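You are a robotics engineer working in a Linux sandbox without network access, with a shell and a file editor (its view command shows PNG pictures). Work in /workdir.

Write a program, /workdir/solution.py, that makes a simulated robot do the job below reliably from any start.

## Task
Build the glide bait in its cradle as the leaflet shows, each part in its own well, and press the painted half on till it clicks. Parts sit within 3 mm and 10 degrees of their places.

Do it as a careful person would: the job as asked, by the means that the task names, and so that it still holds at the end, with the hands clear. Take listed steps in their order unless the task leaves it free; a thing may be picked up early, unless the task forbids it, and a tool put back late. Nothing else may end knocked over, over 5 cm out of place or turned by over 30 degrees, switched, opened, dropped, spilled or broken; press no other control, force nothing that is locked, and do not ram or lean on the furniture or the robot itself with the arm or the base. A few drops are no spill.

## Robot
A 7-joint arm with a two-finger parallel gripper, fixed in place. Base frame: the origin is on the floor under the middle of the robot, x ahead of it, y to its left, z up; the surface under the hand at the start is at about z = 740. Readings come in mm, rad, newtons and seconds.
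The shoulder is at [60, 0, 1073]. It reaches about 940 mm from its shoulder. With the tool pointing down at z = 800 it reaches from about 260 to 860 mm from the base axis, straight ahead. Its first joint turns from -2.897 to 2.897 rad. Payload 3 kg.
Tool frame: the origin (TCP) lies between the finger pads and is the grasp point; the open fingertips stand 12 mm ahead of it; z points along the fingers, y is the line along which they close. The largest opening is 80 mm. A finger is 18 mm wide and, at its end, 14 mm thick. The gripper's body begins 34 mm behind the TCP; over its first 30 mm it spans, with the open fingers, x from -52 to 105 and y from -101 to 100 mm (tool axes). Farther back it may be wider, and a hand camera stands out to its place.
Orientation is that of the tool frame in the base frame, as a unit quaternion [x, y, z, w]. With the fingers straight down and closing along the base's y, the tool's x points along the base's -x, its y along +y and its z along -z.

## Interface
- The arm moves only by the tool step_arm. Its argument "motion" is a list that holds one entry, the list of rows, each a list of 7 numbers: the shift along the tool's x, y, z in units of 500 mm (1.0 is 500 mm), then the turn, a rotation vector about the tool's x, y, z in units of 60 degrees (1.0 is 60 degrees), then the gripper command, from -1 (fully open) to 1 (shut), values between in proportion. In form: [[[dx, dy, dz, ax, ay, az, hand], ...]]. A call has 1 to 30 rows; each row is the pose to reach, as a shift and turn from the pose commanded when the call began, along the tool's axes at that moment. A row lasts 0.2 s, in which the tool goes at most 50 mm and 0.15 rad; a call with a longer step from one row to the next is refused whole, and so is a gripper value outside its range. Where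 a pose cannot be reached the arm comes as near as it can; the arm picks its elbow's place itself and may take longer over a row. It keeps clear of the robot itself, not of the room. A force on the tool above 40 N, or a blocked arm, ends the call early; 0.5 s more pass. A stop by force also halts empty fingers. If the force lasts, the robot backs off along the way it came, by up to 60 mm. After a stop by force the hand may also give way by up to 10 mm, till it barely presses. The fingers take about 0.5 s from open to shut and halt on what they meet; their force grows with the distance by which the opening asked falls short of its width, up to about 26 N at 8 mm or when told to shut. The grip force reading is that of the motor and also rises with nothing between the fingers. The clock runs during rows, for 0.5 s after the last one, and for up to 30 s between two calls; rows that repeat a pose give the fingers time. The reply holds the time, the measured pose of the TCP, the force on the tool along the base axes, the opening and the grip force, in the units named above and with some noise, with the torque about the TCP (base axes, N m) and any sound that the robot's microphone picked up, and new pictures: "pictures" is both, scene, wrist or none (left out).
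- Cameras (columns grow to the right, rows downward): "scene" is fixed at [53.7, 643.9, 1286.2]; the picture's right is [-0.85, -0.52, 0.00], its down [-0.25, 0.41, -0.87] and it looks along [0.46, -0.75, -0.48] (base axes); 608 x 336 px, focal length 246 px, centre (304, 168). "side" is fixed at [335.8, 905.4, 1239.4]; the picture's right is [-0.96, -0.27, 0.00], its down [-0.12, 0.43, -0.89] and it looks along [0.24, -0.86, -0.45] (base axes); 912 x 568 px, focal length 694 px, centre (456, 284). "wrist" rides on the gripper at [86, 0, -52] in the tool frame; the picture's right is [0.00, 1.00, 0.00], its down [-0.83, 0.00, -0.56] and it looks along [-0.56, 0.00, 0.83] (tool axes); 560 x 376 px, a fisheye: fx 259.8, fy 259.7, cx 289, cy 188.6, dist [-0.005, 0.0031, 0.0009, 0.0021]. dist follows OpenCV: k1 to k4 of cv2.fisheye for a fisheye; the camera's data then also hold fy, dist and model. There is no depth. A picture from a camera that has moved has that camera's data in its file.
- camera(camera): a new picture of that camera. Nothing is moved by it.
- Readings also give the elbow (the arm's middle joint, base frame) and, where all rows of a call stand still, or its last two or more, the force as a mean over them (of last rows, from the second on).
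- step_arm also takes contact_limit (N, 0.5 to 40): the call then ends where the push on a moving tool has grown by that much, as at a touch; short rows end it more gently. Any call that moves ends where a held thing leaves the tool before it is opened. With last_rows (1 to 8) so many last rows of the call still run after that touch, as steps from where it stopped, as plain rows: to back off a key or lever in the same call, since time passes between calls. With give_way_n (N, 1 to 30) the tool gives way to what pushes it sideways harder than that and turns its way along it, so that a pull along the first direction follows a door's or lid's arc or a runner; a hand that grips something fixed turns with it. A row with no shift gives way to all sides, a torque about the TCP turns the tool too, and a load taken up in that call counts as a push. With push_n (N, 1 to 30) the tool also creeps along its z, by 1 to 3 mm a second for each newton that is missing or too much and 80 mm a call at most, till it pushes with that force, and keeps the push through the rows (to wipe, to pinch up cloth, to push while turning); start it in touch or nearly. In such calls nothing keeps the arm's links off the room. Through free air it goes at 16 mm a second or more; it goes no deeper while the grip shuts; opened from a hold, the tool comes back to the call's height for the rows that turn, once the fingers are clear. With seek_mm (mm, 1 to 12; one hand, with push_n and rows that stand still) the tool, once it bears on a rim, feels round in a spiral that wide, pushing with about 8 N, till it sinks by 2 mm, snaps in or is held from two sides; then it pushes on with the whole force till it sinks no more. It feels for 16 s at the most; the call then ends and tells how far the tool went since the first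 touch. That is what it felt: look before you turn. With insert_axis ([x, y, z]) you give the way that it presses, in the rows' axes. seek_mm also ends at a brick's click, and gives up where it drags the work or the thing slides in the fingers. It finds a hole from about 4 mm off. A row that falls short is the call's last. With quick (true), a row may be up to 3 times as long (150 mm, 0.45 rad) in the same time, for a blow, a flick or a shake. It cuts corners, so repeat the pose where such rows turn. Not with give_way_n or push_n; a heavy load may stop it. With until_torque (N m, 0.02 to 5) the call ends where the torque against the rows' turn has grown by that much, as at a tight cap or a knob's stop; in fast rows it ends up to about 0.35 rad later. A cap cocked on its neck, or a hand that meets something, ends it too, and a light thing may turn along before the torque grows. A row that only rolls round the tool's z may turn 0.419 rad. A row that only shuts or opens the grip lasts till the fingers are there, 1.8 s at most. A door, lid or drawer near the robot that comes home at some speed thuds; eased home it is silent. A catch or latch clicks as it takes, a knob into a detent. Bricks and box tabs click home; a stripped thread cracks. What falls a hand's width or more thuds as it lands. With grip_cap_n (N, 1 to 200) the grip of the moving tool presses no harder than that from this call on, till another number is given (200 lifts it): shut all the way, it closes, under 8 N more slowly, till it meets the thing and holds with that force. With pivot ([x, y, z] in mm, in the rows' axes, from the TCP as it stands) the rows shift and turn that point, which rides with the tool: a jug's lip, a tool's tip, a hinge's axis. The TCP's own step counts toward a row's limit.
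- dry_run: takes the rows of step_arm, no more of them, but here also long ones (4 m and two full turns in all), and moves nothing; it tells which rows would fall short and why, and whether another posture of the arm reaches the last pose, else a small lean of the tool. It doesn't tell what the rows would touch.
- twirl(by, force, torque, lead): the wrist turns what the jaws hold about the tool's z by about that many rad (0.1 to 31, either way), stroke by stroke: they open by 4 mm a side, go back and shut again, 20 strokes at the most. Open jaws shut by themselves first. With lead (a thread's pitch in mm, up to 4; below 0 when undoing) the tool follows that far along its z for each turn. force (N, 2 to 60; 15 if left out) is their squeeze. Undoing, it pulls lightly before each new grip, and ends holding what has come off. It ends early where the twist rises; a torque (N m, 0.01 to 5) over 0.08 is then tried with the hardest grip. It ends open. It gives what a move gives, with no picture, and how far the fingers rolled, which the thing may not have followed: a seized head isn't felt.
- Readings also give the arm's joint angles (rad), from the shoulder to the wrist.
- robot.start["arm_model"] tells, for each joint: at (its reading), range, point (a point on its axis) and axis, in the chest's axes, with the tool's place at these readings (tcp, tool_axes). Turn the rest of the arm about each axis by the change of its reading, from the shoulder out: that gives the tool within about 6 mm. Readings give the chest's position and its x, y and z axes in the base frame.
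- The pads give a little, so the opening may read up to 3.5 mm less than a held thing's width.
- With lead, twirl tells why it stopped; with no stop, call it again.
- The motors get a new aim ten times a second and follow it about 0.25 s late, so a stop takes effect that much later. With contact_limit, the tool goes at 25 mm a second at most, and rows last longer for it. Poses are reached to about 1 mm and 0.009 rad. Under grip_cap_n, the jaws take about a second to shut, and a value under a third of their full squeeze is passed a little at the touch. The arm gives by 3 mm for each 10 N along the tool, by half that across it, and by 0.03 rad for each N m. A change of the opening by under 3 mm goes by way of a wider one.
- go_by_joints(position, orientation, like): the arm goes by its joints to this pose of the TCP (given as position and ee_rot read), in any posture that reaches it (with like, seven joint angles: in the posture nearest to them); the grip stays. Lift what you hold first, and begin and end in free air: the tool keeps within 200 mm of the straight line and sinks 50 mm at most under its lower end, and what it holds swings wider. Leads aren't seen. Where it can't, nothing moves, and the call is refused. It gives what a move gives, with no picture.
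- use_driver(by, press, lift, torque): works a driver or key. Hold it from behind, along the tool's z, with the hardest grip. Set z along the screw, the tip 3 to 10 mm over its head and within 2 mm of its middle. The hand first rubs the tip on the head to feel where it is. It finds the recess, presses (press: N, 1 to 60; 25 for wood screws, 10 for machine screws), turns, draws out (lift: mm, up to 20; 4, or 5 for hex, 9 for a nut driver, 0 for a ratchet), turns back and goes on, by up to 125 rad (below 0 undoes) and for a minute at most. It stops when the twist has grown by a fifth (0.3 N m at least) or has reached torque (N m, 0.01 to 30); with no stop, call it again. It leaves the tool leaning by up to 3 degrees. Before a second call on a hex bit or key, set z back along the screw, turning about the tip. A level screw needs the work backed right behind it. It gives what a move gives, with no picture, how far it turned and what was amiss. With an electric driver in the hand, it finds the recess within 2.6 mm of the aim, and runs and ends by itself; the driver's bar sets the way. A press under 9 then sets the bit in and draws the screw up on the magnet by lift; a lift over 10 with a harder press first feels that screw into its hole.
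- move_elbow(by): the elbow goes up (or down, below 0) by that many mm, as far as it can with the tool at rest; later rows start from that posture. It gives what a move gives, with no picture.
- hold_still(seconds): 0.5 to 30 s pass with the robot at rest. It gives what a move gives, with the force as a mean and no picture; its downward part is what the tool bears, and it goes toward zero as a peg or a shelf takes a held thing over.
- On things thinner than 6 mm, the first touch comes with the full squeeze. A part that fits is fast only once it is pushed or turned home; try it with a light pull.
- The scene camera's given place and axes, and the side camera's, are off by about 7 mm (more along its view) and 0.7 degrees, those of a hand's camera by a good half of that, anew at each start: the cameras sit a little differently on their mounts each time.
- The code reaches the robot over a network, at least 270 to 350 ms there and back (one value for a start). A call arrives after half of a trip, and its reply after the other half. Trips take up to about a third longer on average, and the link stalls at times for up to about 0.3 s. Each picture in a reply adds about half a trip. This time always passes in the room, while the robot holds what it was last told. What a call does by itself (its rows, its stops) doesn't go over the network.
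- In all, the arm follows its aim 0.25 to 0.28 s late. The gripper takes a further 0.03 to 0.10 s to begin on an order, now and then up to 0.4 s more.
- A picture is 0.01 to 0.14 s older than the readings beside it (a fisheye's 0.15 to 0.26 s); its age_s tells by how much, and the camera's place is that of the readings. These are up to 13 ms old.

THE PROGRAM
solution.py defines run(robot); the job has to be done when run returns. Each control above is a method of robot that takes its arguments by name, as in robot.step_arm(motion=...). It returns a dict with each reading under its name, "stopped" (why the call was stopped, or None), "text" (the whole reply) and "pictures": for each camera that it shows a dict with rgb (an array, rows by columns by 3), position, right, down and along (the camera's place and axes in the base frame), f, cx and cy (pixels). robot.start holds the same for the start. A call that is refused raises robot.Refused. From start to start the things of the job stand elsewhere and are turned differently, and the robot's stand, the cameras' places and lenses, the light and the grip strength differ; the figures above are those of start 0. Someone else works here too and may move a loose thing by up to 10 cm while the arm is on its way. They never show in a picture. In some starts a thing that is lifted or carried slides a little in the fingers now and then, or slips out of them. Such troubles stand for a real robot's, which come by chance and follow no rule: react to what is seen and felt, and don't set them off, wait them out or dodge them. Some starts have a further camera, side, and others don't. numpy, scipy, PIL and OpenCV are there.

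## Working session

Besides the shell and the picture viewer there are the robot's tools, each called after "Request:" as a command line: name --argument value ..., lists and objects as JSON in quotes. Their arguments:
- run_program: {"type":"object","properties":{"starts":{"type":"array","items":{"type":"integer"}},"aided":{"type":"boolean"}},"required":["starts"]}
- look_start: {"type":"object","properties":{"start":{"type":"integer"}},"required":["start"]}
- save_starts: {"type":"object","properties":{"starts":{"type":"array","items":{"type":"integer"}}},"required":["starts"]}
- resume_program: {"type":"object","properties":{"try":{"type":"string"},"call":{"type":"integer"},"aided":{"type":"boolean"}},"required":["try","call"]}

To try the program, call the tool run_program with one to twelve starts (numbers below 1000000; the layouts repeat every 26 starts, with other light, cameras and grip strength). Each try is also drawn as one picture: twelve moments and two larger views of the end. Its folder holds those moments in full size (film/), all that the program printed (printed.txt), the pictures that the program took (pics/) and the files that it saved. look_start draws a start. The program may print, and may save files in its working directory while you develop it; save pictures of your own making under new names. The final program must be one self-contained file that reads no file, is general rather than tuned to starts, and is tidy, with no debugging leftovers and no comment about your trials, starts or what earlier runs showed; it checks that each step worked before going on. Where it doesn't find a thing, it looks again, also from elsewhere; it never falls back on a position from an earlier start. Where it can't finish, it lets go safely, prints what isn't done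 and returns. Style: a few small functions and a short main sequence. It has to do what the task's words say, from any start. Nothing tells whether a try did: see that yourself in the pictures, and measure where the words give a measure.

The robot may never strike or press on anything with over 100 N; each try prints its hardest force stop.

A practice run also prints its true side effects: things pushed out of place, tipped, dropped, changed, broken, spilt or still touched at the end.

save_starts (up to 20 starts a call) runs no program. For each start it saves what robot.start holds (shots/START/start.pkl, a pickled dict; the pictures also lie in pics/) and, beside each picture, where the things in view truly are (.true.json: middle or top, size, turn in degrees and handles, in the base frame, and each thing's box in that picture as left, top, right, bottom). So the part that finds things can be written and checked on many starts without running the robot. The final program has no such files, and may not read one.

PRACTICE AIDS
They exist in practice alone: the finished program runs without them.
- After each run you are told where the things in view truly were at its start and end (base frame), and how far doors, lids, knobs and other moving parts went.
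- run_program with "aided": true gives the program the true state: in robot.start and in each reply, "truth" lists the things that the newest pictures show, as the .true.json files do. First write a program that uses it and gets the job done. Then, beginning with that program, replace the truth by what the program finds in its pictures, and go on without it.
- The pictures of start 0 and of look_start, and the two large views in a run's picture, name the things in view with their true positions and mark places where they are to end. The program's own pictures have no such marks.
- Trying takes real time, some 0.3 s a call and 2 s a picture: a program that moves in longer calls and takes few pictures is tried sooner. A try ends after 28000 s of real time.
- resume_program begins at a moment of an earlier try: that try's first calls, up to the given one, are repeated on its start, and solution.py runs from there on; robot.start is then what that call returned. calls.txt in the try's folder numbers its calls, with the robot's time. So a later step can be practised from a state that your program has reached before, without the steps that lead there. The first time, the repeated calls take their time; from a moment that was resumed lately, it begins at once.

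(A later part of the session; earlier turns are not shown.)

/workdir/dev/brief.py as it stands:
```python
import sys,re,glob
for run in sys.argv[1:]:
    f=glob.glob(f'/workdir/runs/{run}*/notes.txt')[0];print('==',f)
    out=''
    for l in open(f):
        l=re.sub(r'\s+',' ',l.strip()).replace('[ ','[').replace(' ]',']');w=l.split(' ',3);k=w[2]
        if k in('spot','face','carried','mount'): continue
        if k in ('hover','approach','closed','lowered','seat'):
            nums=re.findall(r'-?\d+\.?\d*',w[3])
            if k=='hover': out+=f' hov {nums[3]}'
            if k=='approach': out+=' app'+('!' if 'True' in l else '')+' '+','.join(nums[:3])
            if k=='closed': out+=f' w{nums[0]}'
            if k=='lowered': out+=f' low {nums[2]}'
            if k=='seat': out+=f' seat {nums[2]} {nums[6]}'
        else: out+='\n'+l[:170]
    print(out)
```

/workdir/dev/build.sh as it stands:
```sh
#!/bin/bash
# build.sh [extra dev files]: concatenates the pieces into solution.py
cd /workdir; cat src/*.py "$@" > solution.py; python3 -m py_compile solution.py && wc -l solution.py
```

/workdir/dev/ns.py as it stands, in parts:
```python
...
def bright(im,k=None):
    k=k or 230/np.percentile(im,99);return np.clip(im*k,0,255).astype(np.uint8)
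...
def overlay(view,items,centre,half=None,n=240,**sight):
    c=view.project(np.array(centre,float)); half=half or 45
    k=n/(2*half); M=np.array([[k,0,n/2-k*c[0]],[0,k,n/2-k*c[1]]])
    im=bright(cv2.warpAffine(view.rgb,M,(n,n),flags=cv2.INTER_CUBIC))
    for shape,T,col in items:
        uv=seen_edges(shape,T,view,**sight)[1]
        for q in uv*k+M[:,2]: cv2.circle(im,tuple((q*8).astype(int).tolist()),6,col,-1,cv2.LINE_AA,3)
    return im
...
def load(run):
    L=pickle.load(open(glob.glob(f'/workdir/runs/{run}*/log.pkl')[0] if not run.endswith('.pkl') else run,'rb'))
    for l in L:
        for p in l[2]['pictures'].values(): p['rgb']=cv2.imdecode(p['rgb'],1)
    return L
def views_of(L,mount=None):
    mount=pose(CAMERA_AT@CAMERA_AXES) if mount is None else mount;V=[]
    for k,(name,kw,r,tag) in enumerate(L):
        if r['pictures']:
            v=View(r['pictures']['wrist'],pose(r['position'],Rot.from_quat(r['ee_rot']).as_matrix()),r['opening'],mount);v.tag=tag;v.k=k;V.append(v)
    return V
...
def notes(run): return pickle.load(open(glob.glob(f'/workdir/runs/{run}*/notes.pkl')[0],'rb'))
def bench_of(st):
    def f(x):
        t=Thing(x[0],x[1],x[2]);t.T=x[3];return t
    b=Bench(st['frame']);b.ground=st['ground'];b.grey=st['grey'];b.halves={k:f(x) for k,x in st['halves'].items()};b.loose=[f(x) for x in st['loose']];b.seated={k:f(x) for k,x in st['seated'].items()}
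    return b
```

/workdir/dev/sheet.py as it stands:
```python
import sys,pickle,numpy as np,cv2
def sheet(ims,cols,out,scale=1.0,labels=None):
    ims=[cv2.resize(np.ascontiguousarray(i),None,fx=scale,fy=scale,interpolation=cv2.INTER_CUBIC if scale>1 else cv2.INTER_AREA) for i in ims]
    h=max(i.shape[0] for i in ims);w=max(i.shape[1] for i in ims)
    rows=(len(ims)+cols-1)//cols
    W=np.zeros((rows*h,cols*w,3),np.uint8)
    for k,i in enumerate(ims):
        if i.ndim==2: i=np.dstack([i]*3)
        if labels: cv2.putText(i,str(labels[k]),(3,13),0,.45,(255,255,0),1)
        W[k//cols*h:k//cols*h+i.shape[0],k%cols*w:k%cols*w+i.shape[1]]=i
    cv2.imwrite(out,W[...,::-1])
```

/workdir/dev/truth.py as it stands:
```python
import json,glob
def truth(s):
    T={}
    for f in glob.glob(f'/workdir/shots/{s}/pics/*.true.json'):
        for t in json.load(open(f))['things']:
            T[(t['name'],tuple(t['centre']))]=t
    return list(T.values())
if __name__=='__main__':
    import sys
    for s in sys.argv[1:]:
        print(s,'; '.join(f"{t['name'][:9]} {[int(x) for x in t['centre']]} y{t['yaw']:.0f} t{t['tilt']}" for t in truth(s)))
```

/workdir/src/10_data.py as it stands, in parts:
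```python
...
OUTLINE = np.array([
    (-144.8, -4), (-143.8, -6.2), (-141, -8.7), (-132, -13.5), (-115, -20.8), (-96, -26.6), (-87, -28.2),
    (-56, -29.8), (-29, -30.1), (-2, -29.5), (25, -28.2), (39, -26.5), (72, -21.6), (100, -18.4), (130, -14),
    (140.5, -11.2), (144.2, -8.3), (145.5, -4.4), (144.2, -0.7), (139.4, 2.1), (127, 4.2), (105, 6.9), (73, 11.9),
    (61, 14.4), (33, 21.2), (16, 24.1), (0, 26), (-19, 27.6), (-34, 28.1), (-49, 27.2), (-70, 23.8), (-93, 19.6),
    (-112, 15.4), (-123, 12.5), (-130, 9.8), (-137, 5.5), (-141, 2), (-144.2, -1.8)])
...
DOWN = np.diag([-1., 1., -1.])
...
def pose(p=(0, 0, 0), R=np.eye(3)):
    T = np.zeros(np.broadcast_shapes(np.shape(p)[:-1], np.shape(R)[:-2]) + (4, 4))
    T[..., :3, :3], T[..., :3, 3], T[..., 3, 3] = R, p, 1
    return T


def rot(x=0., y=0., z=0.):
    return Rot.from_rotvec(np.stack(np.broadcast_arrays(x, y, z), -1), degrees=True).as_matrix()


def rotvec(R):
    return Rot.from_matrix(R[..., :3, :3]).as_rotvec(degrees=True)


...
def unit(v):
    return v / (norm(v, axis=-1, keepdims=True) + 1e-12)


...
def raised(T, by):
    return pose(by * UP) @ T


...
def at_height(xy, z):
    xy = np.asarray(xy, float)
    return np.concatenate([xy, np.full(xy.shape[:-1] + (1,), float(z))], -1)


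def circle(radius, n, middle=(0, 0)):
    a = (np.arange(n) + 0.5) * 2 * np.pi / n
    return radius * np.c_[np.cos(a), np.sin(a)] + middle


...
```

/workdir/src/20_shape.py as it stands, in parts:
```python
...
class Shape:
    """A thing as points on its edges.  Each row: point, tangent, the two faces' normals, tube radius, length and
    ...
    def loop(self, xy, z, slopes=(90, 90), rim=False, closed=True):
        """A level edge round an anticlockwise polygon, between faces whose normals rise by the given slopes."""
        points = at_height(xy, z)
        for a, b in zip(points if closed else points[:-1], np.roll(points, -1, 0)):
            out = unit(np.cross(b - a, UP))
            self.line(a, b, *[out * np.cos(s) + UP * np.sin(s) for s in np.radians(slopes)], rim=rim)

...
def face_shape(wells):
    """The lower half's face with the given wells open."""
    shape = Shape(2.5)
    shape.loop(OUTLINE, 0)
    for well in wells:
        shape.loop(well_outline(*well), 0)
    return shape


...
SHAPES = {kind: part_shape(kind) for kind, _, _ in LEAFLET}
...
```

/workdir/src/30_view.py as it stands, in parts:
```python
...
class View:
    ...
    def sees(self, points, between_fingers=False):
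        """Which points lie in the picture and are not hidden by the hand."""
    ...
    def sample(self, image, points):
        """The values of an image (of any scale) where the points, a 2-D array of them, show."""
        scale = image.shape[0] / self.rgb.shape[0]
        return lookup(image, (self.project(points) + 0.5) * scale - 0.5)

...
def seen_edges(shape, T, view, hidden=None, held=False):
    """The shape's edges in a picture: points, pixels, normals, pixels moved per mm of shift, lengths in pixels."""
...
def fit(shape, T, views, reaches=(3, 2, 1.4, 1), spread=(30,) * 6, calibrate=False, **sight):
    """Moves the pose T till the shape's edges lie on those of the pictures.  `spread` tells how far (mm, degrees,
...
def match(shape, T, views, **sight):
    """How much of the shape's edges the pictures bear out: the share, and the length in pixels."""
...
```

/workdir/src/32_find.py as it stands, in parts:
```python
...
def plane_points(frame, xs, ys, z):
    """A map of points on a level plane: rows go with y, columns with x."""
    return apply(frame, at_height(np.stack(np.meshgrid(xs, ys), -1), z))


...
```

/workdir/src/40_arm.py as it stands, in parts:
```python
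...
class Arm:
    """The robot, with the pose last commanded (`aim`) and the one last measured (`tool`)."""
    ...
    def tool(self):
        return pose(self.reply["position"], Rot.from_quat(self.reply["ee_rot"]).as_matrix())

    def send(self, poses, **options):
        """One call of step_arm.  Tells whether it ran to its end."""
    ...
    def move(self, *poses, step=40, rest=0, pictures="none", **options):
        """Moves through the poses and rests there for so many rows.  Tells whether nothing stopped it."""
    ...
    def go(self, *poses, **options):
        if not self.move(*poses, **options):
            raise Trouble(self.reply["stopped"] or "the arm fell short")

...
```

```bash
cd /workdir && cat > dev/settle.py <<'E'
def run(robot):
    arm = Arm(robot); rng = np.random.default_rng(0); out = {}
    arm.go(pose((500, 100, 950), DOWN))
    for k in range(24):
        T = pose((540 + rng.uniform(-20, 20), 100 + rng.uniform(-100, 100), 830), rot(z=45 + rng.uniform(-60, 60)) @ DOWN)
        arm.go(raised(T, 25) @ pose((*rng.uniform(-100, 100, 2), 0)))
        arm.go(raised(T, 25), raised(T, 14), rest=2)
        e = lambda: (arm.tool[:3, 3] - T[:3, 3])[:2]
        row = [e()]
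        mode = k % 4
        if mode == 0:
            for _ in range(4):
                arm.reply = robot.hold_still(seconds=0.7); row.append(e())
            arm.move(T, step=3, contact_limit=4); row.append(e())
        if mode == 1:
            arm.move(raised(T, 7), step=1); row.append(e())
            arm.move(raised(T, 3), step=1); row.append(e())
            arm.move(T, step=1, contact_limit=4); row.append(e())
        if mode == 2:
            arm.move(raised(T, 7), step=3); row.append(e())
            arm.move(pose(at_height(-e(), -4)) @ arm.aim, step=3); row.append(e())
            arm.move(pose(at_height(-e(), -3)) @ arm.aim, step=3, contact_limit=4); row.append(e())
        if mode == 3:
            arm.move(raised(T, 3), step=3); row.append(e())
            arm.move(T, step=3, contact_limit=4); row.append(e())
            arm.send([arm.aim]); row.append(e())
            arm.send([arm.aim]); row.append(e())
        out.setdefault(mode, []).append(row)
    for mode, rows in out.items():
        print(mode, np.sqrt(np.square(rows).sum(2).mean(0)).round(2).tolist())
        for row in rows: print('  ', ' '.join('%4.1f,%4.1f ' % tuple(x) for x in row))
E
dev/build.sh dev/settle.py dev/rec.py; python3 dev/brief.py 013_start9 | cut -c1-200 | grep -vE "see .* 0\.[1-4][0-9] [0-9]+\.[0-9]+ \[" | grep -v felt | head -70
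```

```text
1429 solution.py
== /workdir/runs/013_start9/notes.txt

11 t41 located lower half [468.3 538.3 772.9] [0.2 -0.1 -45.1] (0.97 0.25)
15 t57 located cradle [395.7 465.6 777.7] [-1.5 0.4 -44.9] (0.96 0.51)
17 t62 half hover (0.93 1195.61) app -0.34,-0.18,-0.21 w56.40
26 t75 in hand [-0.14 0.01 0.2] [-0.61 -0.18 0.2] (0.95 1711.06) 56.40 low 1.2
37 t96 located lower half [395.9 465.2 778.9] [0. 0.2 -45.] (0.98 0.28)
37 t96 lower half off [0.4 -0.1 1.2] [-0.04 0.18 -0.07]
57 t145 stock ((red -321 27 1.00) (tai -381 144 1.00) (yel -250 -3 1.00) (gre -245 157 1.00) (wei 351 -54 0.39) (wei 407 -33 0.49) (wei 452 62 0.44) (wei 281 65 0.42) (we
59 t160 see (weight hanger tie) weight [352. 148.2 -20.7] up [-0.01 -0. 1.] 0.79 551.05 [0.1 -0.1]
59 t160 plan (weight -80 -13) insert 0.44 12 20.00 lean 0.00 0.00 grip [0. 0. 14.4] hov 0.02
69 t236 see (weight dowel) dowel [239.8 115. -20.5] up [-0. 0.01 1.] 0.84 382.32 [-0.2 0.4]
71 t243 see (weight hanger tie dowel) weight [405.7 -32.3 -30.] up [0.01 -0.02 1.] 0.67 557.26 [0.1 -0.1]
71 t243 plan (weight -80 -13) insert 0.44 12 20.00 lean 0.00 0.00 grip [0. 0. 14.4] hov 0.81 app 0.5,1.,-1.5 w10.80 low 0.45 seat 0.36 0.61
89 t286 see (weight hanger tie dowel) weight [451.5 61.2 -29.5] up [0. -0. 1.] 0.76 549.02 [0.1 -0.1]
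89 t286 plan (weight -40 -15) insert 0.44 12 20.00 lean 0.00 0.00 grip [0. 0. 14.4] hov 0.80 app -0.6,-1.2,-0.2 w10.40 low 1.3 seat 0.1 0.68
110 t331 see (weight hanger tie dowel) weight [407.5 110.6 -29.6] up [0. -0. 1.] 0.65 547.29 [0.1 -0.1]
110 t331 plan (weight -20 -15) insert 0.45 12 20.00 lean 0.00 0.00 grip [0. 0. 14.4] hov 0.86 app -0.44,0.91,-0.1 w10.30 low 8.7
128 t374 see (weight hanger tie) hanger [277.9 63.3 -20.9] up [-0.01 0.38 0.92] 0.71 798.45 [0.2 -0.2]
130 t384 see (weight hanger tie) tie [336.9 -55.8 -30.4] up [-0.01 0.01 1.] 0.75 1049.22 [0.1 -0.2]
136 t478 see (weight hanger tie) hanger [280.7 147.8 -20.6] up [0. 0.39 0.92] 0.68 874.00 [0.1 -0.3]
149 t652 see (weight hanger tie) hanger [587.5 243.6 -41.2] up [-0.46 -0.88 -0.06] 0.57 285.22 [0.7 -0.1]
178 t1141 see (weight hanger tie) tie [-462.3 191.7 -30.2] up [-0.33 -0.26 0.91] 0.51 414.25 [0.3 -0.]
179 t1149 see (weight hanger tie) tie [-465.6 193.1 -30.6] up [-0.72 -0.25 0.65] 0.51 695.55 [0.4 -0.1]
180 t1180 see (weight hanger tie) tie [-464.8 192.7 -30.2] up [-0.65 -0.26 0.72] 0.54 912.93 [0.3 -0.1]
209 t1694 see (weight hanger tie rattle) hanger [-250.5 167.3 -19.5] up [0.18 0.4 0.9] 0.51 1134.42 [-0.2 -1.]
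212 t1761 see (weight hanger tie rattle) tie [50.2 223.2 -25.2] up [0.06 0.98 0.19] 0.54 833.62 [0.2 -0.4]
230 t2090 see (weight hanger tie rattle) tie [-82.2 218.7 -29.7] up [0. -0.06 1.] 0.52 871.59 [0.1 -0.4]
231 t2103 see (weight hanger tie rattle) tie [-83.4 222.5 -29.5] up [0.01 0.94 0.35] 0.53 1335.75 [0.2 -0.4]
232 t2135 see (weight hanger tie rattle) tie [-82.8 222.4 -29.5] up [0.02 0.92 0.39] 0.52 1748.93 [0.2 -0.2]
234 t2171 see (weight hanger tie) tie [-390.5 143.3 -33.5] up [0.06 0.06 1.] 0.54 967.97 [0.7 -0.9]
235 t2180 see (weight hanger tie) tie [-390. 143.4 -30.9] up [0.14 0.06 0.99] 0.52 1361.07 [0.7 -1.]
236 t2212 see (weight hanger tie) tie [-388.8 143.8 -33.3] up [-0.04 0.08 1.] 0.52 1651.98 [0.7 -0.8]
257 t2293 stock ((red -321 27 1.00) (tai -379 145 1.00) (yel -250 -4 1.00) (gre -245 156 1.00) (wei 347 -54 0.36) (wei 282 65 0.38) (wei 330 94 0.70) (wei 241 117 0.49) (
259 t2309 see (weight hanger tie) weight [329.5 93. -23.7] up [0.99 -0.06 0.12] 0.77 459.05 [0. 0.]
259 t2309 plan (weight 20 -14) park 8.19 12 20.00 lean 30.15 54.00 grip [10.6 0. 8.4] hov 0.91 app! -0.79,-0.03,0.38 w10.40 low 3.3
276 t2351 see (weight) weight [89.5 -160.1 -29.9] up [0. -0.02 1.] 0.86 553.80 [-0. 0.1]
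276 t2351 plan (weight 20 -14) insert 0.44 12 20.00 lean 0.00 0.00 grip [0. 0. 14.4] hov 0.79 app 0.5,-0.3,1.4 w10.00 low 7.6
293 t2390 see (rattle) rattle [275.7 214.2 -21.1] up [0.01 -0.01 1.] 0.79 555.44 [0.4 -1.4]
293 t2390 plan (rattle -60 5) insert 1.22 12 20.00 lean 10.00 10.00 grip [-0.5 0. 14.5] hov 0.70 app 0.,2.1,-0. w10.50 low 7.8
314 t2436 see (rattle) rattle [193.8 181.2 -20.7] up [0.01 -0.01 1.] 0.75 548.63 [0.4 -1.3]
314 t2436 plan (rattle 0 5) insert 0.47 12 20.00 lean 0.00 0.00 grip [0. 0. 14.4] hov 0.76 app -0.9,1.1,0.9 w10.40 low 0.41 seat 0.29 0.71
330 t2472 see (rattle) rattle [172.8 213.6 -21.7] up [0. 0.01 1.] 0.80 537.22 [0.4 -1.4]
330 t2472 plan (rattle 40 -2) insert 0.69 12 20.00 lean 5.00 5.00 grip [-1.3 0. 14.3] hov 0.80 app 0.38,-0.77,0.55 w10.50 low 0.13 seat 0.31 0.75
352 t2514 see (dowel) dowel [398. 143.8 -28.2] up [-0. -0.01 1.] 0.76 382.98 [-0.3 0.5]
352 t2514 plan (dowel -98 -1) insert 0.46 8 16.00 lean 0.00 0.00 grip [0. 0. 14.4] hov 0.42 app 0.76,0.46,0.51 w6.30 low 1.5 seat 0.67 0.64
373 t2556 see (weight dowel) dowel [239.6 115.1 -20.4] up [0.01 0. 1.] 0.89 379.48 [-0.2 0.5]
373 t2556 plan (dowel 80 -4) insert 0.44 8 16.00 lean 0.00 0.00 grip [0. 0. 14.4] hov 0.82 app 1.7,0.6,-1.3 w6.70 low 2.2 seat 0.28 0.70
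394 t2591 see (weight hanger tie) hanger [280.5 147.8 -20.7] up [0.01 0.38 0.92] 0.69 785.63 [0.2 -0.4]
394 t2591 plan (hanger -60 -20) insert 6.29 6 24.00 lean 24.00 24.00 grip [2.6 -0. 15.7] hov 0.53 app -0.21,-0.1,-0.62 w4.80 low 9.
415 t2643 see (weight hanger tie) hanger [278.1 63.1 -20.9] up [-0. 0.4 0.92] 0.66 753.69 [0.2 -0.4]
415 t2643 plan (hanger 0 -20) insert 1.35 6 14.00 lean 22.97 0.00 grip [-2. 0. 14.4] hov 0.72 app -0.11,-0.41,-0.97 w5.70 low 0.62 seat 0.86 0.66
437 t2763 see (weight hanger tie) tie [336.9 -55.8 -30.2] up [-0. 0. 1.] 0.79 981.96 [0.1 -0.2]
437 t2763 plan (tie -118 -4) insert 1.21 6 14.00 lean 0.00 0.00 grip [0. 0. 14.4] hov 0.53 app -0.6,0.1,1.3 w5.00 low 0.45 seat 0.26 0.66
456 t2816 see (green fin) green fin [-249.6 165.9 -19.9] up [-0.16 -0.25 0.95] 0.78 1000.76 [-0.1 -0.9]
456 t2816 plan (green fin -40 17) insert 1.96 6 14.00 lean 17.42 0.00 grip [0. 0. 15.4] hov 0.78 app -0.03,0.93,-0.29 w4.60 low 1. seat 0.42 0.63
478 t2862 see (yellow fin) yellow fin [-263.1 -10. -20.8] up [-0.04 -0.34 0.94] 0.82 923.15 [0.3 -1.9]
478 t2862 plan (yellow fin 20 14) insert 1.80 6 14.00 lean 19.80 0.00 grip [0. 0. 15.4] hov 0.83 app -0.97,-0.65,0.79 w4.80 low -0.4 seat 0.31 0.79
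495 t2899 see (red fin) red fin [-307.2 24. -21.] up [-0.02 0.33 0.94] 0.84 883.21 [1.2 -0.5]
495 t2899 plan (red fin 60 -14) insert 2.10 12 20.00 lean 13.22 6.00 grip [-0. -4.5 14.9] hov 0.85 app -0.8,0.,1. w10.80 low 1.1 seat 0.93 0.65
513 t2937 see (tail fin) tail fin [-343. 137.9 -20.3] up [-0.24 -0.01 0.97] 0.84 1181.29 [0.9 -0.9]
513 t2937 plan (tail fin 108.40 -5) insert 6.10 12 26.00 lean 18.31 18.00 grip [0. 1.6 17.8] hov 0.90 app -0.13,0.62,0.08 w10.90 low 7.7
533 t2990 located painted half [541.2 616.2 733.8] [-1.5 3.1 -42.1] (0.54 0.45)
537 t3010 located painted half [541. 619.9 730.4] [-8.3 5. -41.7] (0.55 0.48)
541 t3030 located painted half [540.5 619.1 730.3] [-7.2 5.5 -41.4] (0.54 0.45)
```

Request:
run_program --starts '[3]'

```text
start 3: the program ran to its end; ended at 257 s after 139 calls; force stops 0; side effects: none; picture: runs/014_start3/film.png
truly, at the start (base frame, mm): lower bait half middle [661.0, 99.0, 765.0], turned -90.0 degrees; grey lead weight middle [608.0, -188.0, 758.0], turned 126.0 degrees; grey lead weight middle [734.0, -97.0, 758.0], turned 109.0 degrees; grey lead weight middle [562.0, -307.0, 749.0], turned 116.0 degrees; grey lead weight middle [637.0, -151.0, 758.0], turned -178.0 degrees; brass rattle middle [803.0, 133.0, 749.0], turned 156.0 degrees; brass rattle middle [669.0, -191.0, 758.0], turned -160.0 degrees; brass rattle middle [601.0, -261.0, 758.0], turned -93.0 degrees; blue dowel middle [558.0, -82.0, 758.0], turned -40.0 degrees; blue dowel middle [778.0, -117.0, 758.0], turned -49.0 degrees; short hook hanger middle [569.0, -230.0, 754.0], turned -170.0 degrees; short hook hanger middle [574.0, -370.0, 749.0], turned -60.0 degrees; long line tie middle [780.0, -289.0, 750.0], turned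 104.0 degrees; green back fin middle [676.0, 483.0, 748.0], turned -85.0 degrees; yellow back fin middle [567.0, 440.0, 754.0], turned 161.0 degrees; red belly fin middle [557.0, 306.0, 754.0], turned 174.0 degrees
truly, at the end (base frame, mm): lower bait half middle [661.0, 99.0, 765.0], turned -90.0 degrees; grey lead weight middle [608.0, -188.0, 758.0], turned 126.0 degrees; grey lead weight middle [734.0, -97.0, 758.0], turned 109.0 degrees; grey lead weight middle [562.0, -307.0, 749.0], turned 116.0 degrees; grey lead weight middle [637.0, -151.0, 758.0], turned -178.0 degrees; brass rattle middle [803.0, 133.0, 749.0], turned 156.0 degrees; brass rattle middle [669.0, -191.0, 758.0], turned -160.0 degrees; brass rattle middle [601.0, -261.0, 758.0], turned -93.0 degrees; blue dowel middle [558.0, -82.0, 758.0], turned -40.0 degrees; blue dowel middle [778.0, -117.0, 758.0], turned -49.0 degrees; short hook hanger middle [569.0, -230.0, 754.0], turned -170.0 degrees; short hook hanger middle [574.0, -370.0, 749.0], turned -60.0 degrees; long line tie middle [780.0, -289.0, 750.0], turned 104.0 degrees; green back fin middle [676.0, 483.0, 748.0], turned -85.0 degrees; yellow back fin middle [567.0, 440.0, 754.0], turned 161.0 degrees; red belly fin middle [557.0, 306.0, 754.0], turned 174.0 degrees
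0 [0.6, 0.6, 0.61, 0.61, 0.61, 0.72]
    0.5, 0.3   0.6, 0.4   0.6, 0.4   0.6, 0.4   0.6, 0.4  -0.3, 0.5 
    0.1, 0.3  -0.0, 0.3   0.1, 0.3   0.1, 0.3   0.1, 0.3   0.2,-1.2 
   -0.5, 0.3  -0.5, 0.2  -0.5, 0.3  -0.5, 0.3  -0.5, 0.3  -0.8, 0.2 
   -0.6, 0.2  -0.6, 0.2  -0.6, 0.2  -0.6, 0.2  -0.6, 0.2  -0.2,-0.1 
   -0.6, 0.5  -0.5, 0.5  -0.5, 0.5  -0.5, 0.5  -0.5, 0.5  -0.1,-0.1 
   -0.4,-0.4  -0.4,-0.4  -0.4,-0.4  -0.4,-0.4  -0.4,-0.4  -0.6,-0.6 
1 [0.91, 0.41, 0.53, 0.86]
   -0.1,-0.8   0.1,-0.2   0.3,-0.5   0.4, 0.7 
   -0.5,-0.9  -0.0,-0.4  -0.3,-0.2  -0.0,-0.6 
    0.3, 0.1   0.4,-0.1  -0.1, 0.1  -0.0, 0.1 
   -1.1, 0.4  -0.5, 0.4   0.9,-0.0   0.3,-1.1 
   -1.0, 0.2  -0.4,-0.0   0.3, 0.4   0.2, 1.1 
   -0.1, 0.8  -0.2, 0.0  -0.1,-0.3  -1.0,-0.1 
2 [0.97, 0.8, 0.87, 0.69]
    0.3, 0.4  -0.1,-0.4   0.3, 0.7  -0.0,-0.6 
    0.1, 0.9   0.2, 0.5  -0.7,-0.4  -0.2,-0.5 
   -0.6, 0.1  -0.7,-0.2   1.0, 0.6   0.7, 0.2 
   -1.5,-0.6  -1.4,-0.6   0.5, 0.7   0.5,-0.1 
    0.0, 0.3  -0.4,-0.6   0.2, 0.8   0.7,-0.4 
   -1.3, 0.0  -0.1,-0.3   0.0, 0.7  -0.4,-0.7 
3 [1.16, 0.82, 0.63, 0.64, 0.64]
   -1.8,-0.8  -0.4, 0.3  -0.5, 0.4  -0.5, 0.4  -0.5, 0.4 
   -0.1,-1.0  -0.2,-0.7  -0.2,-0.7  -0.2,-0.7  -0.2,-0.7 
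   -0.2,-1.3  -0.9, 0.1  -0.8, 0.3  -0.8, 0.3  -0.8, 0.3 
   -0.6,-0.4  -0.2,-1.0   0.1,-0.1   0.1,-0.1   0.1,-0.1 
   -0.8, 0.3  -0.7,-0.6  -0.5,-0.4  -0.5,-0.5  -0.5,-0.5 
    0.1,-0.4   0.4,-0.6   0.2,-0.5   0.2,-0.5   0.2,-0.5 
calls 139 pictures 1 cpu 1 wall 164 sim 256.8
```

```bash
cd /workdir && cat > /tmp/a.py <<'E'
exec(open('/workdir/dev/ns.py').read())
ims=[]
for run in ('013_start15','013_start9'):
    L=load(run);N,S=notes(run);V=[v for v in views_of(L,S[0]['mount']) if v.tag=='painted half'][:3]
    b=bench_of(S[-1]);T=b.frame@pose((0,195,-22.4))
    for v in V:
        im=bright(v.rgb).copy()
        for q in seen_edges(SHAPES['painted half'],T,v)[1][::2]: cv2.circle(im,tuple((q*8).astype(int).tolist()),6,(0,0,255),-1,cv2.LINE_AA,3)
        ims.append(im)
sheet(ims,2,'/tmp/o.png',1.1)
E
python3 /tmp/a.py
```

```text
(no output)
```

View /tmp/o.png

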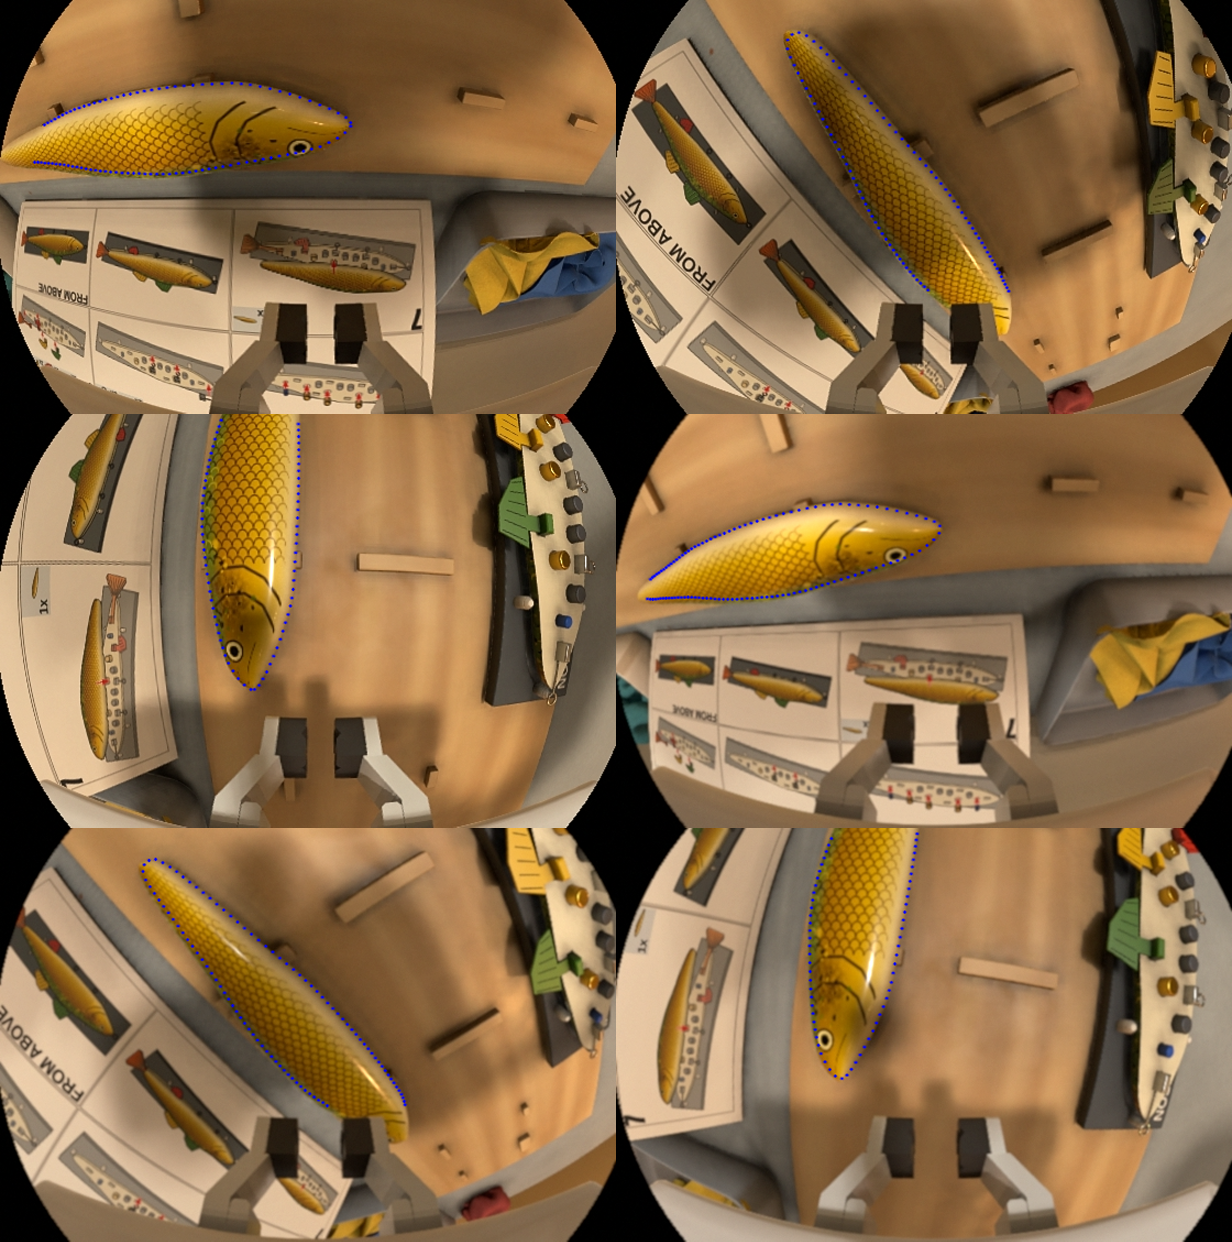

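```bash
cd /workdir && cat > /tmp/a.py <<'E'
exec(open('/workdir/dev/ns.py').read())
run='013_start15'
L=load(run);N,S=notes(run);V=[v for v in views_of(L,S[0]['mount']) if v.tag=='painted half']
b=bench_of(S[-1]);T=b.frame@pose((0,195,-22.4))
xs,ys=np.arange(-150,150,.5),np.arange(-36,36,.5);zs=np.arange(-2,22,.5)
G=[np.log(v.rgb.astype(np.float32).mean(2)+5) for v in V];G=[g-cv2.GaussianBlur(g,(0,0),2.5) for g in G]
C=[]
for z in zs:
    P=plane_points(T,xs,ys,z);A=np.array([v.sample(g,P)*v.sees(P) for v,g in zip(V,G)])
    B=lambda a:cv2.GaussianBlur(a,(0,0),sigmaX=8,sigmaY=2.5)
    C.append((B(A.sum(0)**2)-B((A**2).sum(0)))/(B((A**2).sum(0))+1e-4))
C=np.array(C);Z=zs[C.argmax(0)]
np.set_printoptions(precision=1,linewidth=220)
print('    ',ys[8:-8:6])
for i in range(20,600,30): print('%4d'%xs[i],np.where(C.max(0)>1,Z,-9)[8:-8:6,i])
P=plane_points(T,xs,ys,0);P[...,2]+=Z
ims=[bright(v.sample(v.rgb,P)) for v in V[:3]]+[cv2.applyColorMap(np.uint8(Z*10+20),cv2.COLORMAP_JET)]
sheet([i[::-1] for i in ims],1,'/tmp/o.png',2)
E
python3 /tmp/a.py
```

```text
     [-32. -29. -26. -23. -20. -17. -14. -11.  -8.  -5.  -2.   1.   4.   7.  10.  13.  16.  19.  22.  25.  28.  31.]
-140 [18.   3.5 -9.  19.  14.   8.5  1.5 -0.5 -0.5  1.5  7.5  8.5  9.   8.5  7.5 10.   6.5 18.  14.  10.  18.5 21.5]
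-125 [-2.  21.  21.5 19.5 -2.  -0.5 -1.5  4.5 15.  14.  14.5 14.5 13.5 14.5 14.  11.5 -2.   7.   4.   1.5 -1.5 21.5]
-110 [21.5 20.   1.  -1.  -1.  15.  16.  16.  15.5 16.  15.5 15.  15.5 15.5 15.  17.  12.  18.  14.5 11.  -1.  -2. ]
 -95 [16.5  0.  -2.  13.5 13.5 16.  15.5 16.  16.  15.5 16.5 16.  15.5 16.5 15.5 14.5 13.5 10.   6.5 11.5  0.  -2. ]
 -80 [-2.  -1.5 -0.5 -2.  13.5 13.5 14.5 15.  15.5 15.5 16.  16.  15.5 16.  16.  15.  21.5 10.  15.  11.5  6.5 -9. ]
 -65 [-1.   1.5  1.5 -2.  15.  15.5 16.  16.  16.  16.  16.  16.  16.  16.  16.5 15.5  6.5  7.   8.5  7.   3.5 -2. ]
 -50 [ 2.5 17.   1.5 14.5 15.5 16.  16.  16.  16.  16.  16.  16.  16.  16.   5.   5.   5.   5.   8.5  9.5  6.5  3.5]
 -35 [ 1.  14.   0.  -2.  15.5 16.  16.  16.  16.  16.  16.  16.  16.  16.  16.  16.  15.5 14.5 14.5 11.5  9.   5.5]
 -20 [ 1.5 13.   4.5 -2.  15.5 16.  16.  16.  16.  16.  16.  16.  16.  16.  16.  16.  15.5  7.  13.5 11.5  8.   4.5]
  -5 [-2.  14.   8.   1.  15.5 16.  16.  16.  16.  16.  16.  16.  16.  16.  16.  16.  15.  21.5 13.5 10.5 -2.  10. ]
  10 [21.  14.5  8.5  2.  15.5 16.  16.  16.  16.  16.  16.  16.  16.  16.  16.  15.5 14.5 13.5 11.5  9.   6.   9. ]
  25 [21.   0.   8.   3.  20.5 16.  16.  16.  16.  16.  16.  16.  16.   8.   8.   8.  14.  13.  10.5  7.5  3.5  9.5]
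  40 [ 0.5 -0.5 14.   8.  -2.  15.5 16.  16.  16.  16.  16.  16.   8.   8.  -1.  13.  14.  11.5  8.5  4.5  1.5  9.5]
  55 [-2.  -2.  16.  10.5  4.  15.5 16.  16.  16.  16.  16.   8.  16.  13.5  5.5 14.  12.   9.   6.   3.   0.  -2. ]
  70 [12.5 -2.  19.5  1.5  1.   3.  -2.   5.  16.  16.   8.5 16.  -0.5 15.5  5.5  6.   4.   6.5  3.5  1.  -2.  -2. ]
  85 [17.5 11.5 21.5 19.  13.   3.5 -2.  -2.  -2.   2.5  8.5 15.5 13.5  5.5 12.5  5.   4.5  2.  -0.5  0.5 -2.  -2. ]
 100 [21.5 14.  -2.  21.5 18.   6.   0.  -2.  15.  10.  16.  12.   5.5  2.5  6.   3.   3.5  1.  -2.   0.  -2.  -1. ]
 115 [ 9.5 20.  12.5 21.5 21.  12.5  4.  -2.  12.5 10.5 15.  13.5  3.5 -1.5  4.5 -1.   0.5 -2.   2.5 -0.5  3.5 -0.5]
 130 [-9.  21.5 17.  -9.  -9.  17.5  1.  -0.5 -2.  21.5 12.5  5.  -0.5  8.   3.5 20.5 17.  -2.  -2.  -2.   2.5 -0.5]
 145 [-9.  10.   1.5 -2.  -2.  -2.  -2.   4.5  3.   9.  11.  10.5  9.   5.  13.5 20.5 17.  -1.  17.5 13.5  3.5 -1. ]
```

View /tmp/o.png

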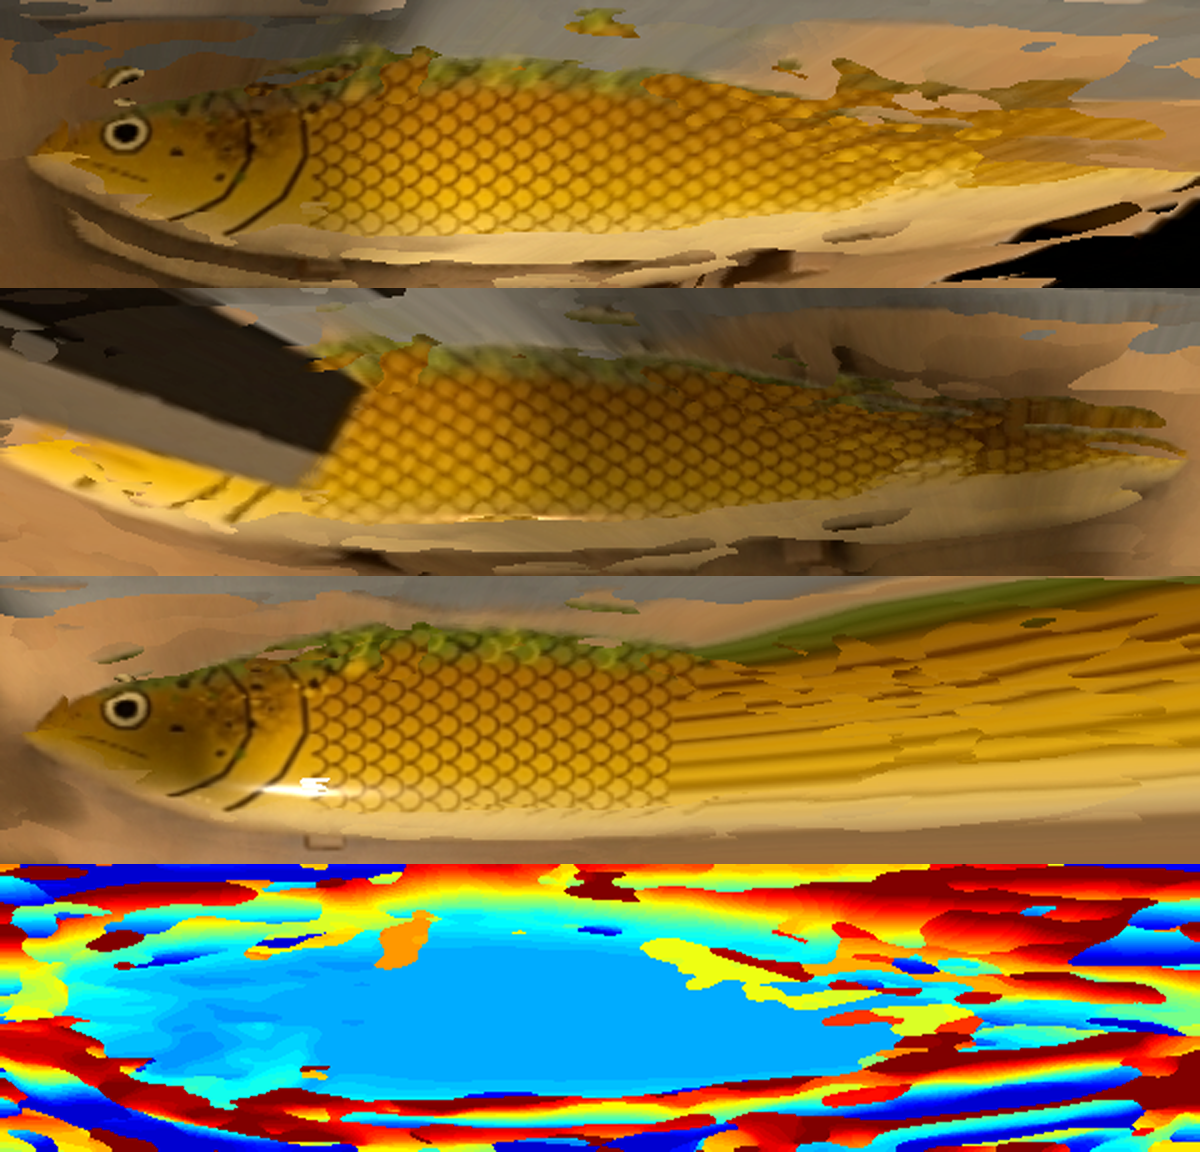

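```bash
cd /workdir && python3 - <<'E'
def sub(f,a,b):
    s=open(f).read(); assert s.count(a)==1,(f,a,s.count(a)); open(f,'w').write(s.replace(a,b))
sub('src/20_shape.py','''    shape = Shape(2.5)
    shape.loop(OUTLINE, 2)
    return shape
''','''    """The painted half's outline from any side: level loops round its rounded rim."""
    shape = Shape(2.5)
    out = unit(np.roll(OUTLINE, -1, 0) - np.roll(OUTLINE, 1, 0))[:, ::-1] * (1, -1)
    for slope in range(0, 70, 10):
        inset, z = 13 * (1 - np.cos(np.radians(slope))), 2 + 14 * np.sin(np.radians(slope))
        shape.loop(OUTLINE - inset * out, z * (slope > 0), (slope + 5, slope - 5 if slope else -90), rim=True)
    return shape
''')
E
cat > /tmp/a.py <<'E'
exec(open('/workdir/dev/ns.py').read())
import copy
def variant(v,mode):
    w=copy.copy(v);w.__dict__.pop('tensor',None)
    if mode=='close': w.rgb=cv2.morphologyEx(v.rgb,cv2.MORPH_CLOSE,cv2.getStructuringElement(cv2.MORPH_ELLIPSE,(7,7)))
    if mode=='median': w.rgb=cv2.medianBlur(v.rgb,9)
    if mode=='chroma':
        f=cv2.GaussianBlur(v.rgb.astype(np.float32),(0,0),.7)+10;w.rgb=f/f.mean(2,keepdims=True)*100
    return w
sh=SHAPES['painted half'];rng=np.random.default_rng(0);ims=[]
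for run in ('013_start15','013_start9'):
    L=load(run);N,S=notes(run);V=[v for v in views_of(L,S[0]['mount']) if v.tag=='painted half'];del L
    b=bench_of(S[-1]);T0=b.frame@pose((0,195,-22.4))
    for mode in ('plain','close','median','chroma'):
      for g in (0,3):
        W=[variant(v,mode) for v in V[g:g+3]];res=[]
        T=fit(sh,T0,W,(3,2,1.4,1),(30,30,5,1,1,10));o=inv(T0)@T
        for k in range(8):
            U=fit(sh,T0@pose(rng.uniform(-1,1,3)*(15,8,3),rot(z=rng.uniform(-4,4))),W,(14,10,7,5,3,2,1.4,1,1),(30,30,5,1,1,10));res.append(norm(U[:3,3]-T[:3,3]))
        print(run,mode,g,o[:3,3],rotvec(o),'%.2f'%match(sh,T,W)[0],'flip %.2f'%match(sh,fit(sh,T@pose(R=rot(z=180)),W,(14,10,7,5,3,2,1.4,1,1),(30,30,5,1,1,10)),W)[0],np.round(res,1))
      if run[-1]=='9': ims.append(overlay(W[1],[(sh,T,(0,0,255))],T[:3,3],150,600))
sheet(ims,2,'/tmp/o.png')
E
python3 /tmp/a.py
```

```text
013_start15 plain 0 [ 0.8  -0.33 -1.17] [-1.86 -0.87 -0.64] 0.87 flip 0.47 [ 0.   0.  57.5  0.   0.   0.   0.1  0. ]
013_start15 plain 3 [ 1.04 -0.37 -0.99] [-1.67 -0.59 -0.52] 0.88 flip 0.51 [53.9 54.6  0.   0.  56.5  0.  53.3  0. ]
013_start15 close 0 [ 0.72 -0.03 -1.33] [-1.82 -1.03 -0.72] 0.83 flip 0.50 [0. 0. 0. 0. 0. 0. 0. 0.]
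013_start15 close 3 [ 0.55 -0.38 -0.49] [-2.6  -1.07 -0.76] 0.82 flip 0.57 [ 0.1  0.1  0.1 31.9  0.1  0.1  0.1  0.1]
013_start15 median 0 [ 0.84 -0.07 -1.68] [-2.18 -0.74 -0.6 ] 0.84 flip 0.53 [0. 0. 0. 0. 0. 0. 0. 0.]
013_start15 median 3 [ 0.63 -0.39 -0.79] [-2.78 -0.94 -0.72] 0.85 flip 0.58 [0.  0.  0.  0.  0.1 0.  0.  0. ]
013_start15 chroma 0 [ 1.06 -1.33 -0.2 ] [-2.98 -0.19 -0.37] 0.53 flip 0.39 [29.7 30.8 30.5 32.4 32.5 30.6 33.9 34.4]
013_start15 chroma 3 [ 0.67 -0.3  -1.74] [-1.58 -0.54 -0.55] 0.57 flip 0.40 [34.4 31.4 34.  31.3 33.2 31.4 43.1 33.4]
013_start9 plain 0 [-0.3   0.73 -2.15] [-2.6  -0.39 -0.01] 0.91 flip 0.49 [0.1 0.1 0.1 0.1 0.1 0.1 0.1 0.1]
013_start9 plain 3 [-0.1   1.04 -2.04] [-1.86 -0.54 -0.31] 0.91 flip 0.51 [0.1 0.1 0.1 0.  0.1 0.  0.1 0. ]
013_start9 close 0 [-0.17  1.38 -2.87] [-3.15 -0.04  0.23] 0.87 flip 0.54 [0.1 0.1 0.1 0.1 0.1 0.1 0.1 0.1]
013_start9 close 3 [-0.25  1.34 -2.01] [-2.92 -0.16 -0.02] 0.84 flip 0.55 [0.  0.  0.  0.1 0.  0.1 0.  0.1]
013_start9 median 0 [-0.15  1.23 -2.86] [-3.18 -0.11  0.17] 0.88 flip 0.56 [0.1 0.1 0.1 0.1 0.  0.1 0.1 0.1]
013_start9 median 3 [-0.22  1.2  -2.06] [-2.98 -0.22 -0.06] 0.86 flip 0.55 [0.1 0.1 0.1 0.1 0.1 0.1 0.2 0.1]
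013_start9 chroma 0 [-1.9   0.48 -2.85] [-1.07 -0.47  0.27] 0.45 flip 0.37 [41.6 41.5 41.9 41.8 44.8 41.8 42.  41.6]
013_start9 chroma 3 [-1.3   0.9  -2.88] [-0.89 -0.91 -0.31] 0.48 flip 0.37 [54.8 56.8 53.3 55.9 46.8 61.9 66.2 53.7]
```

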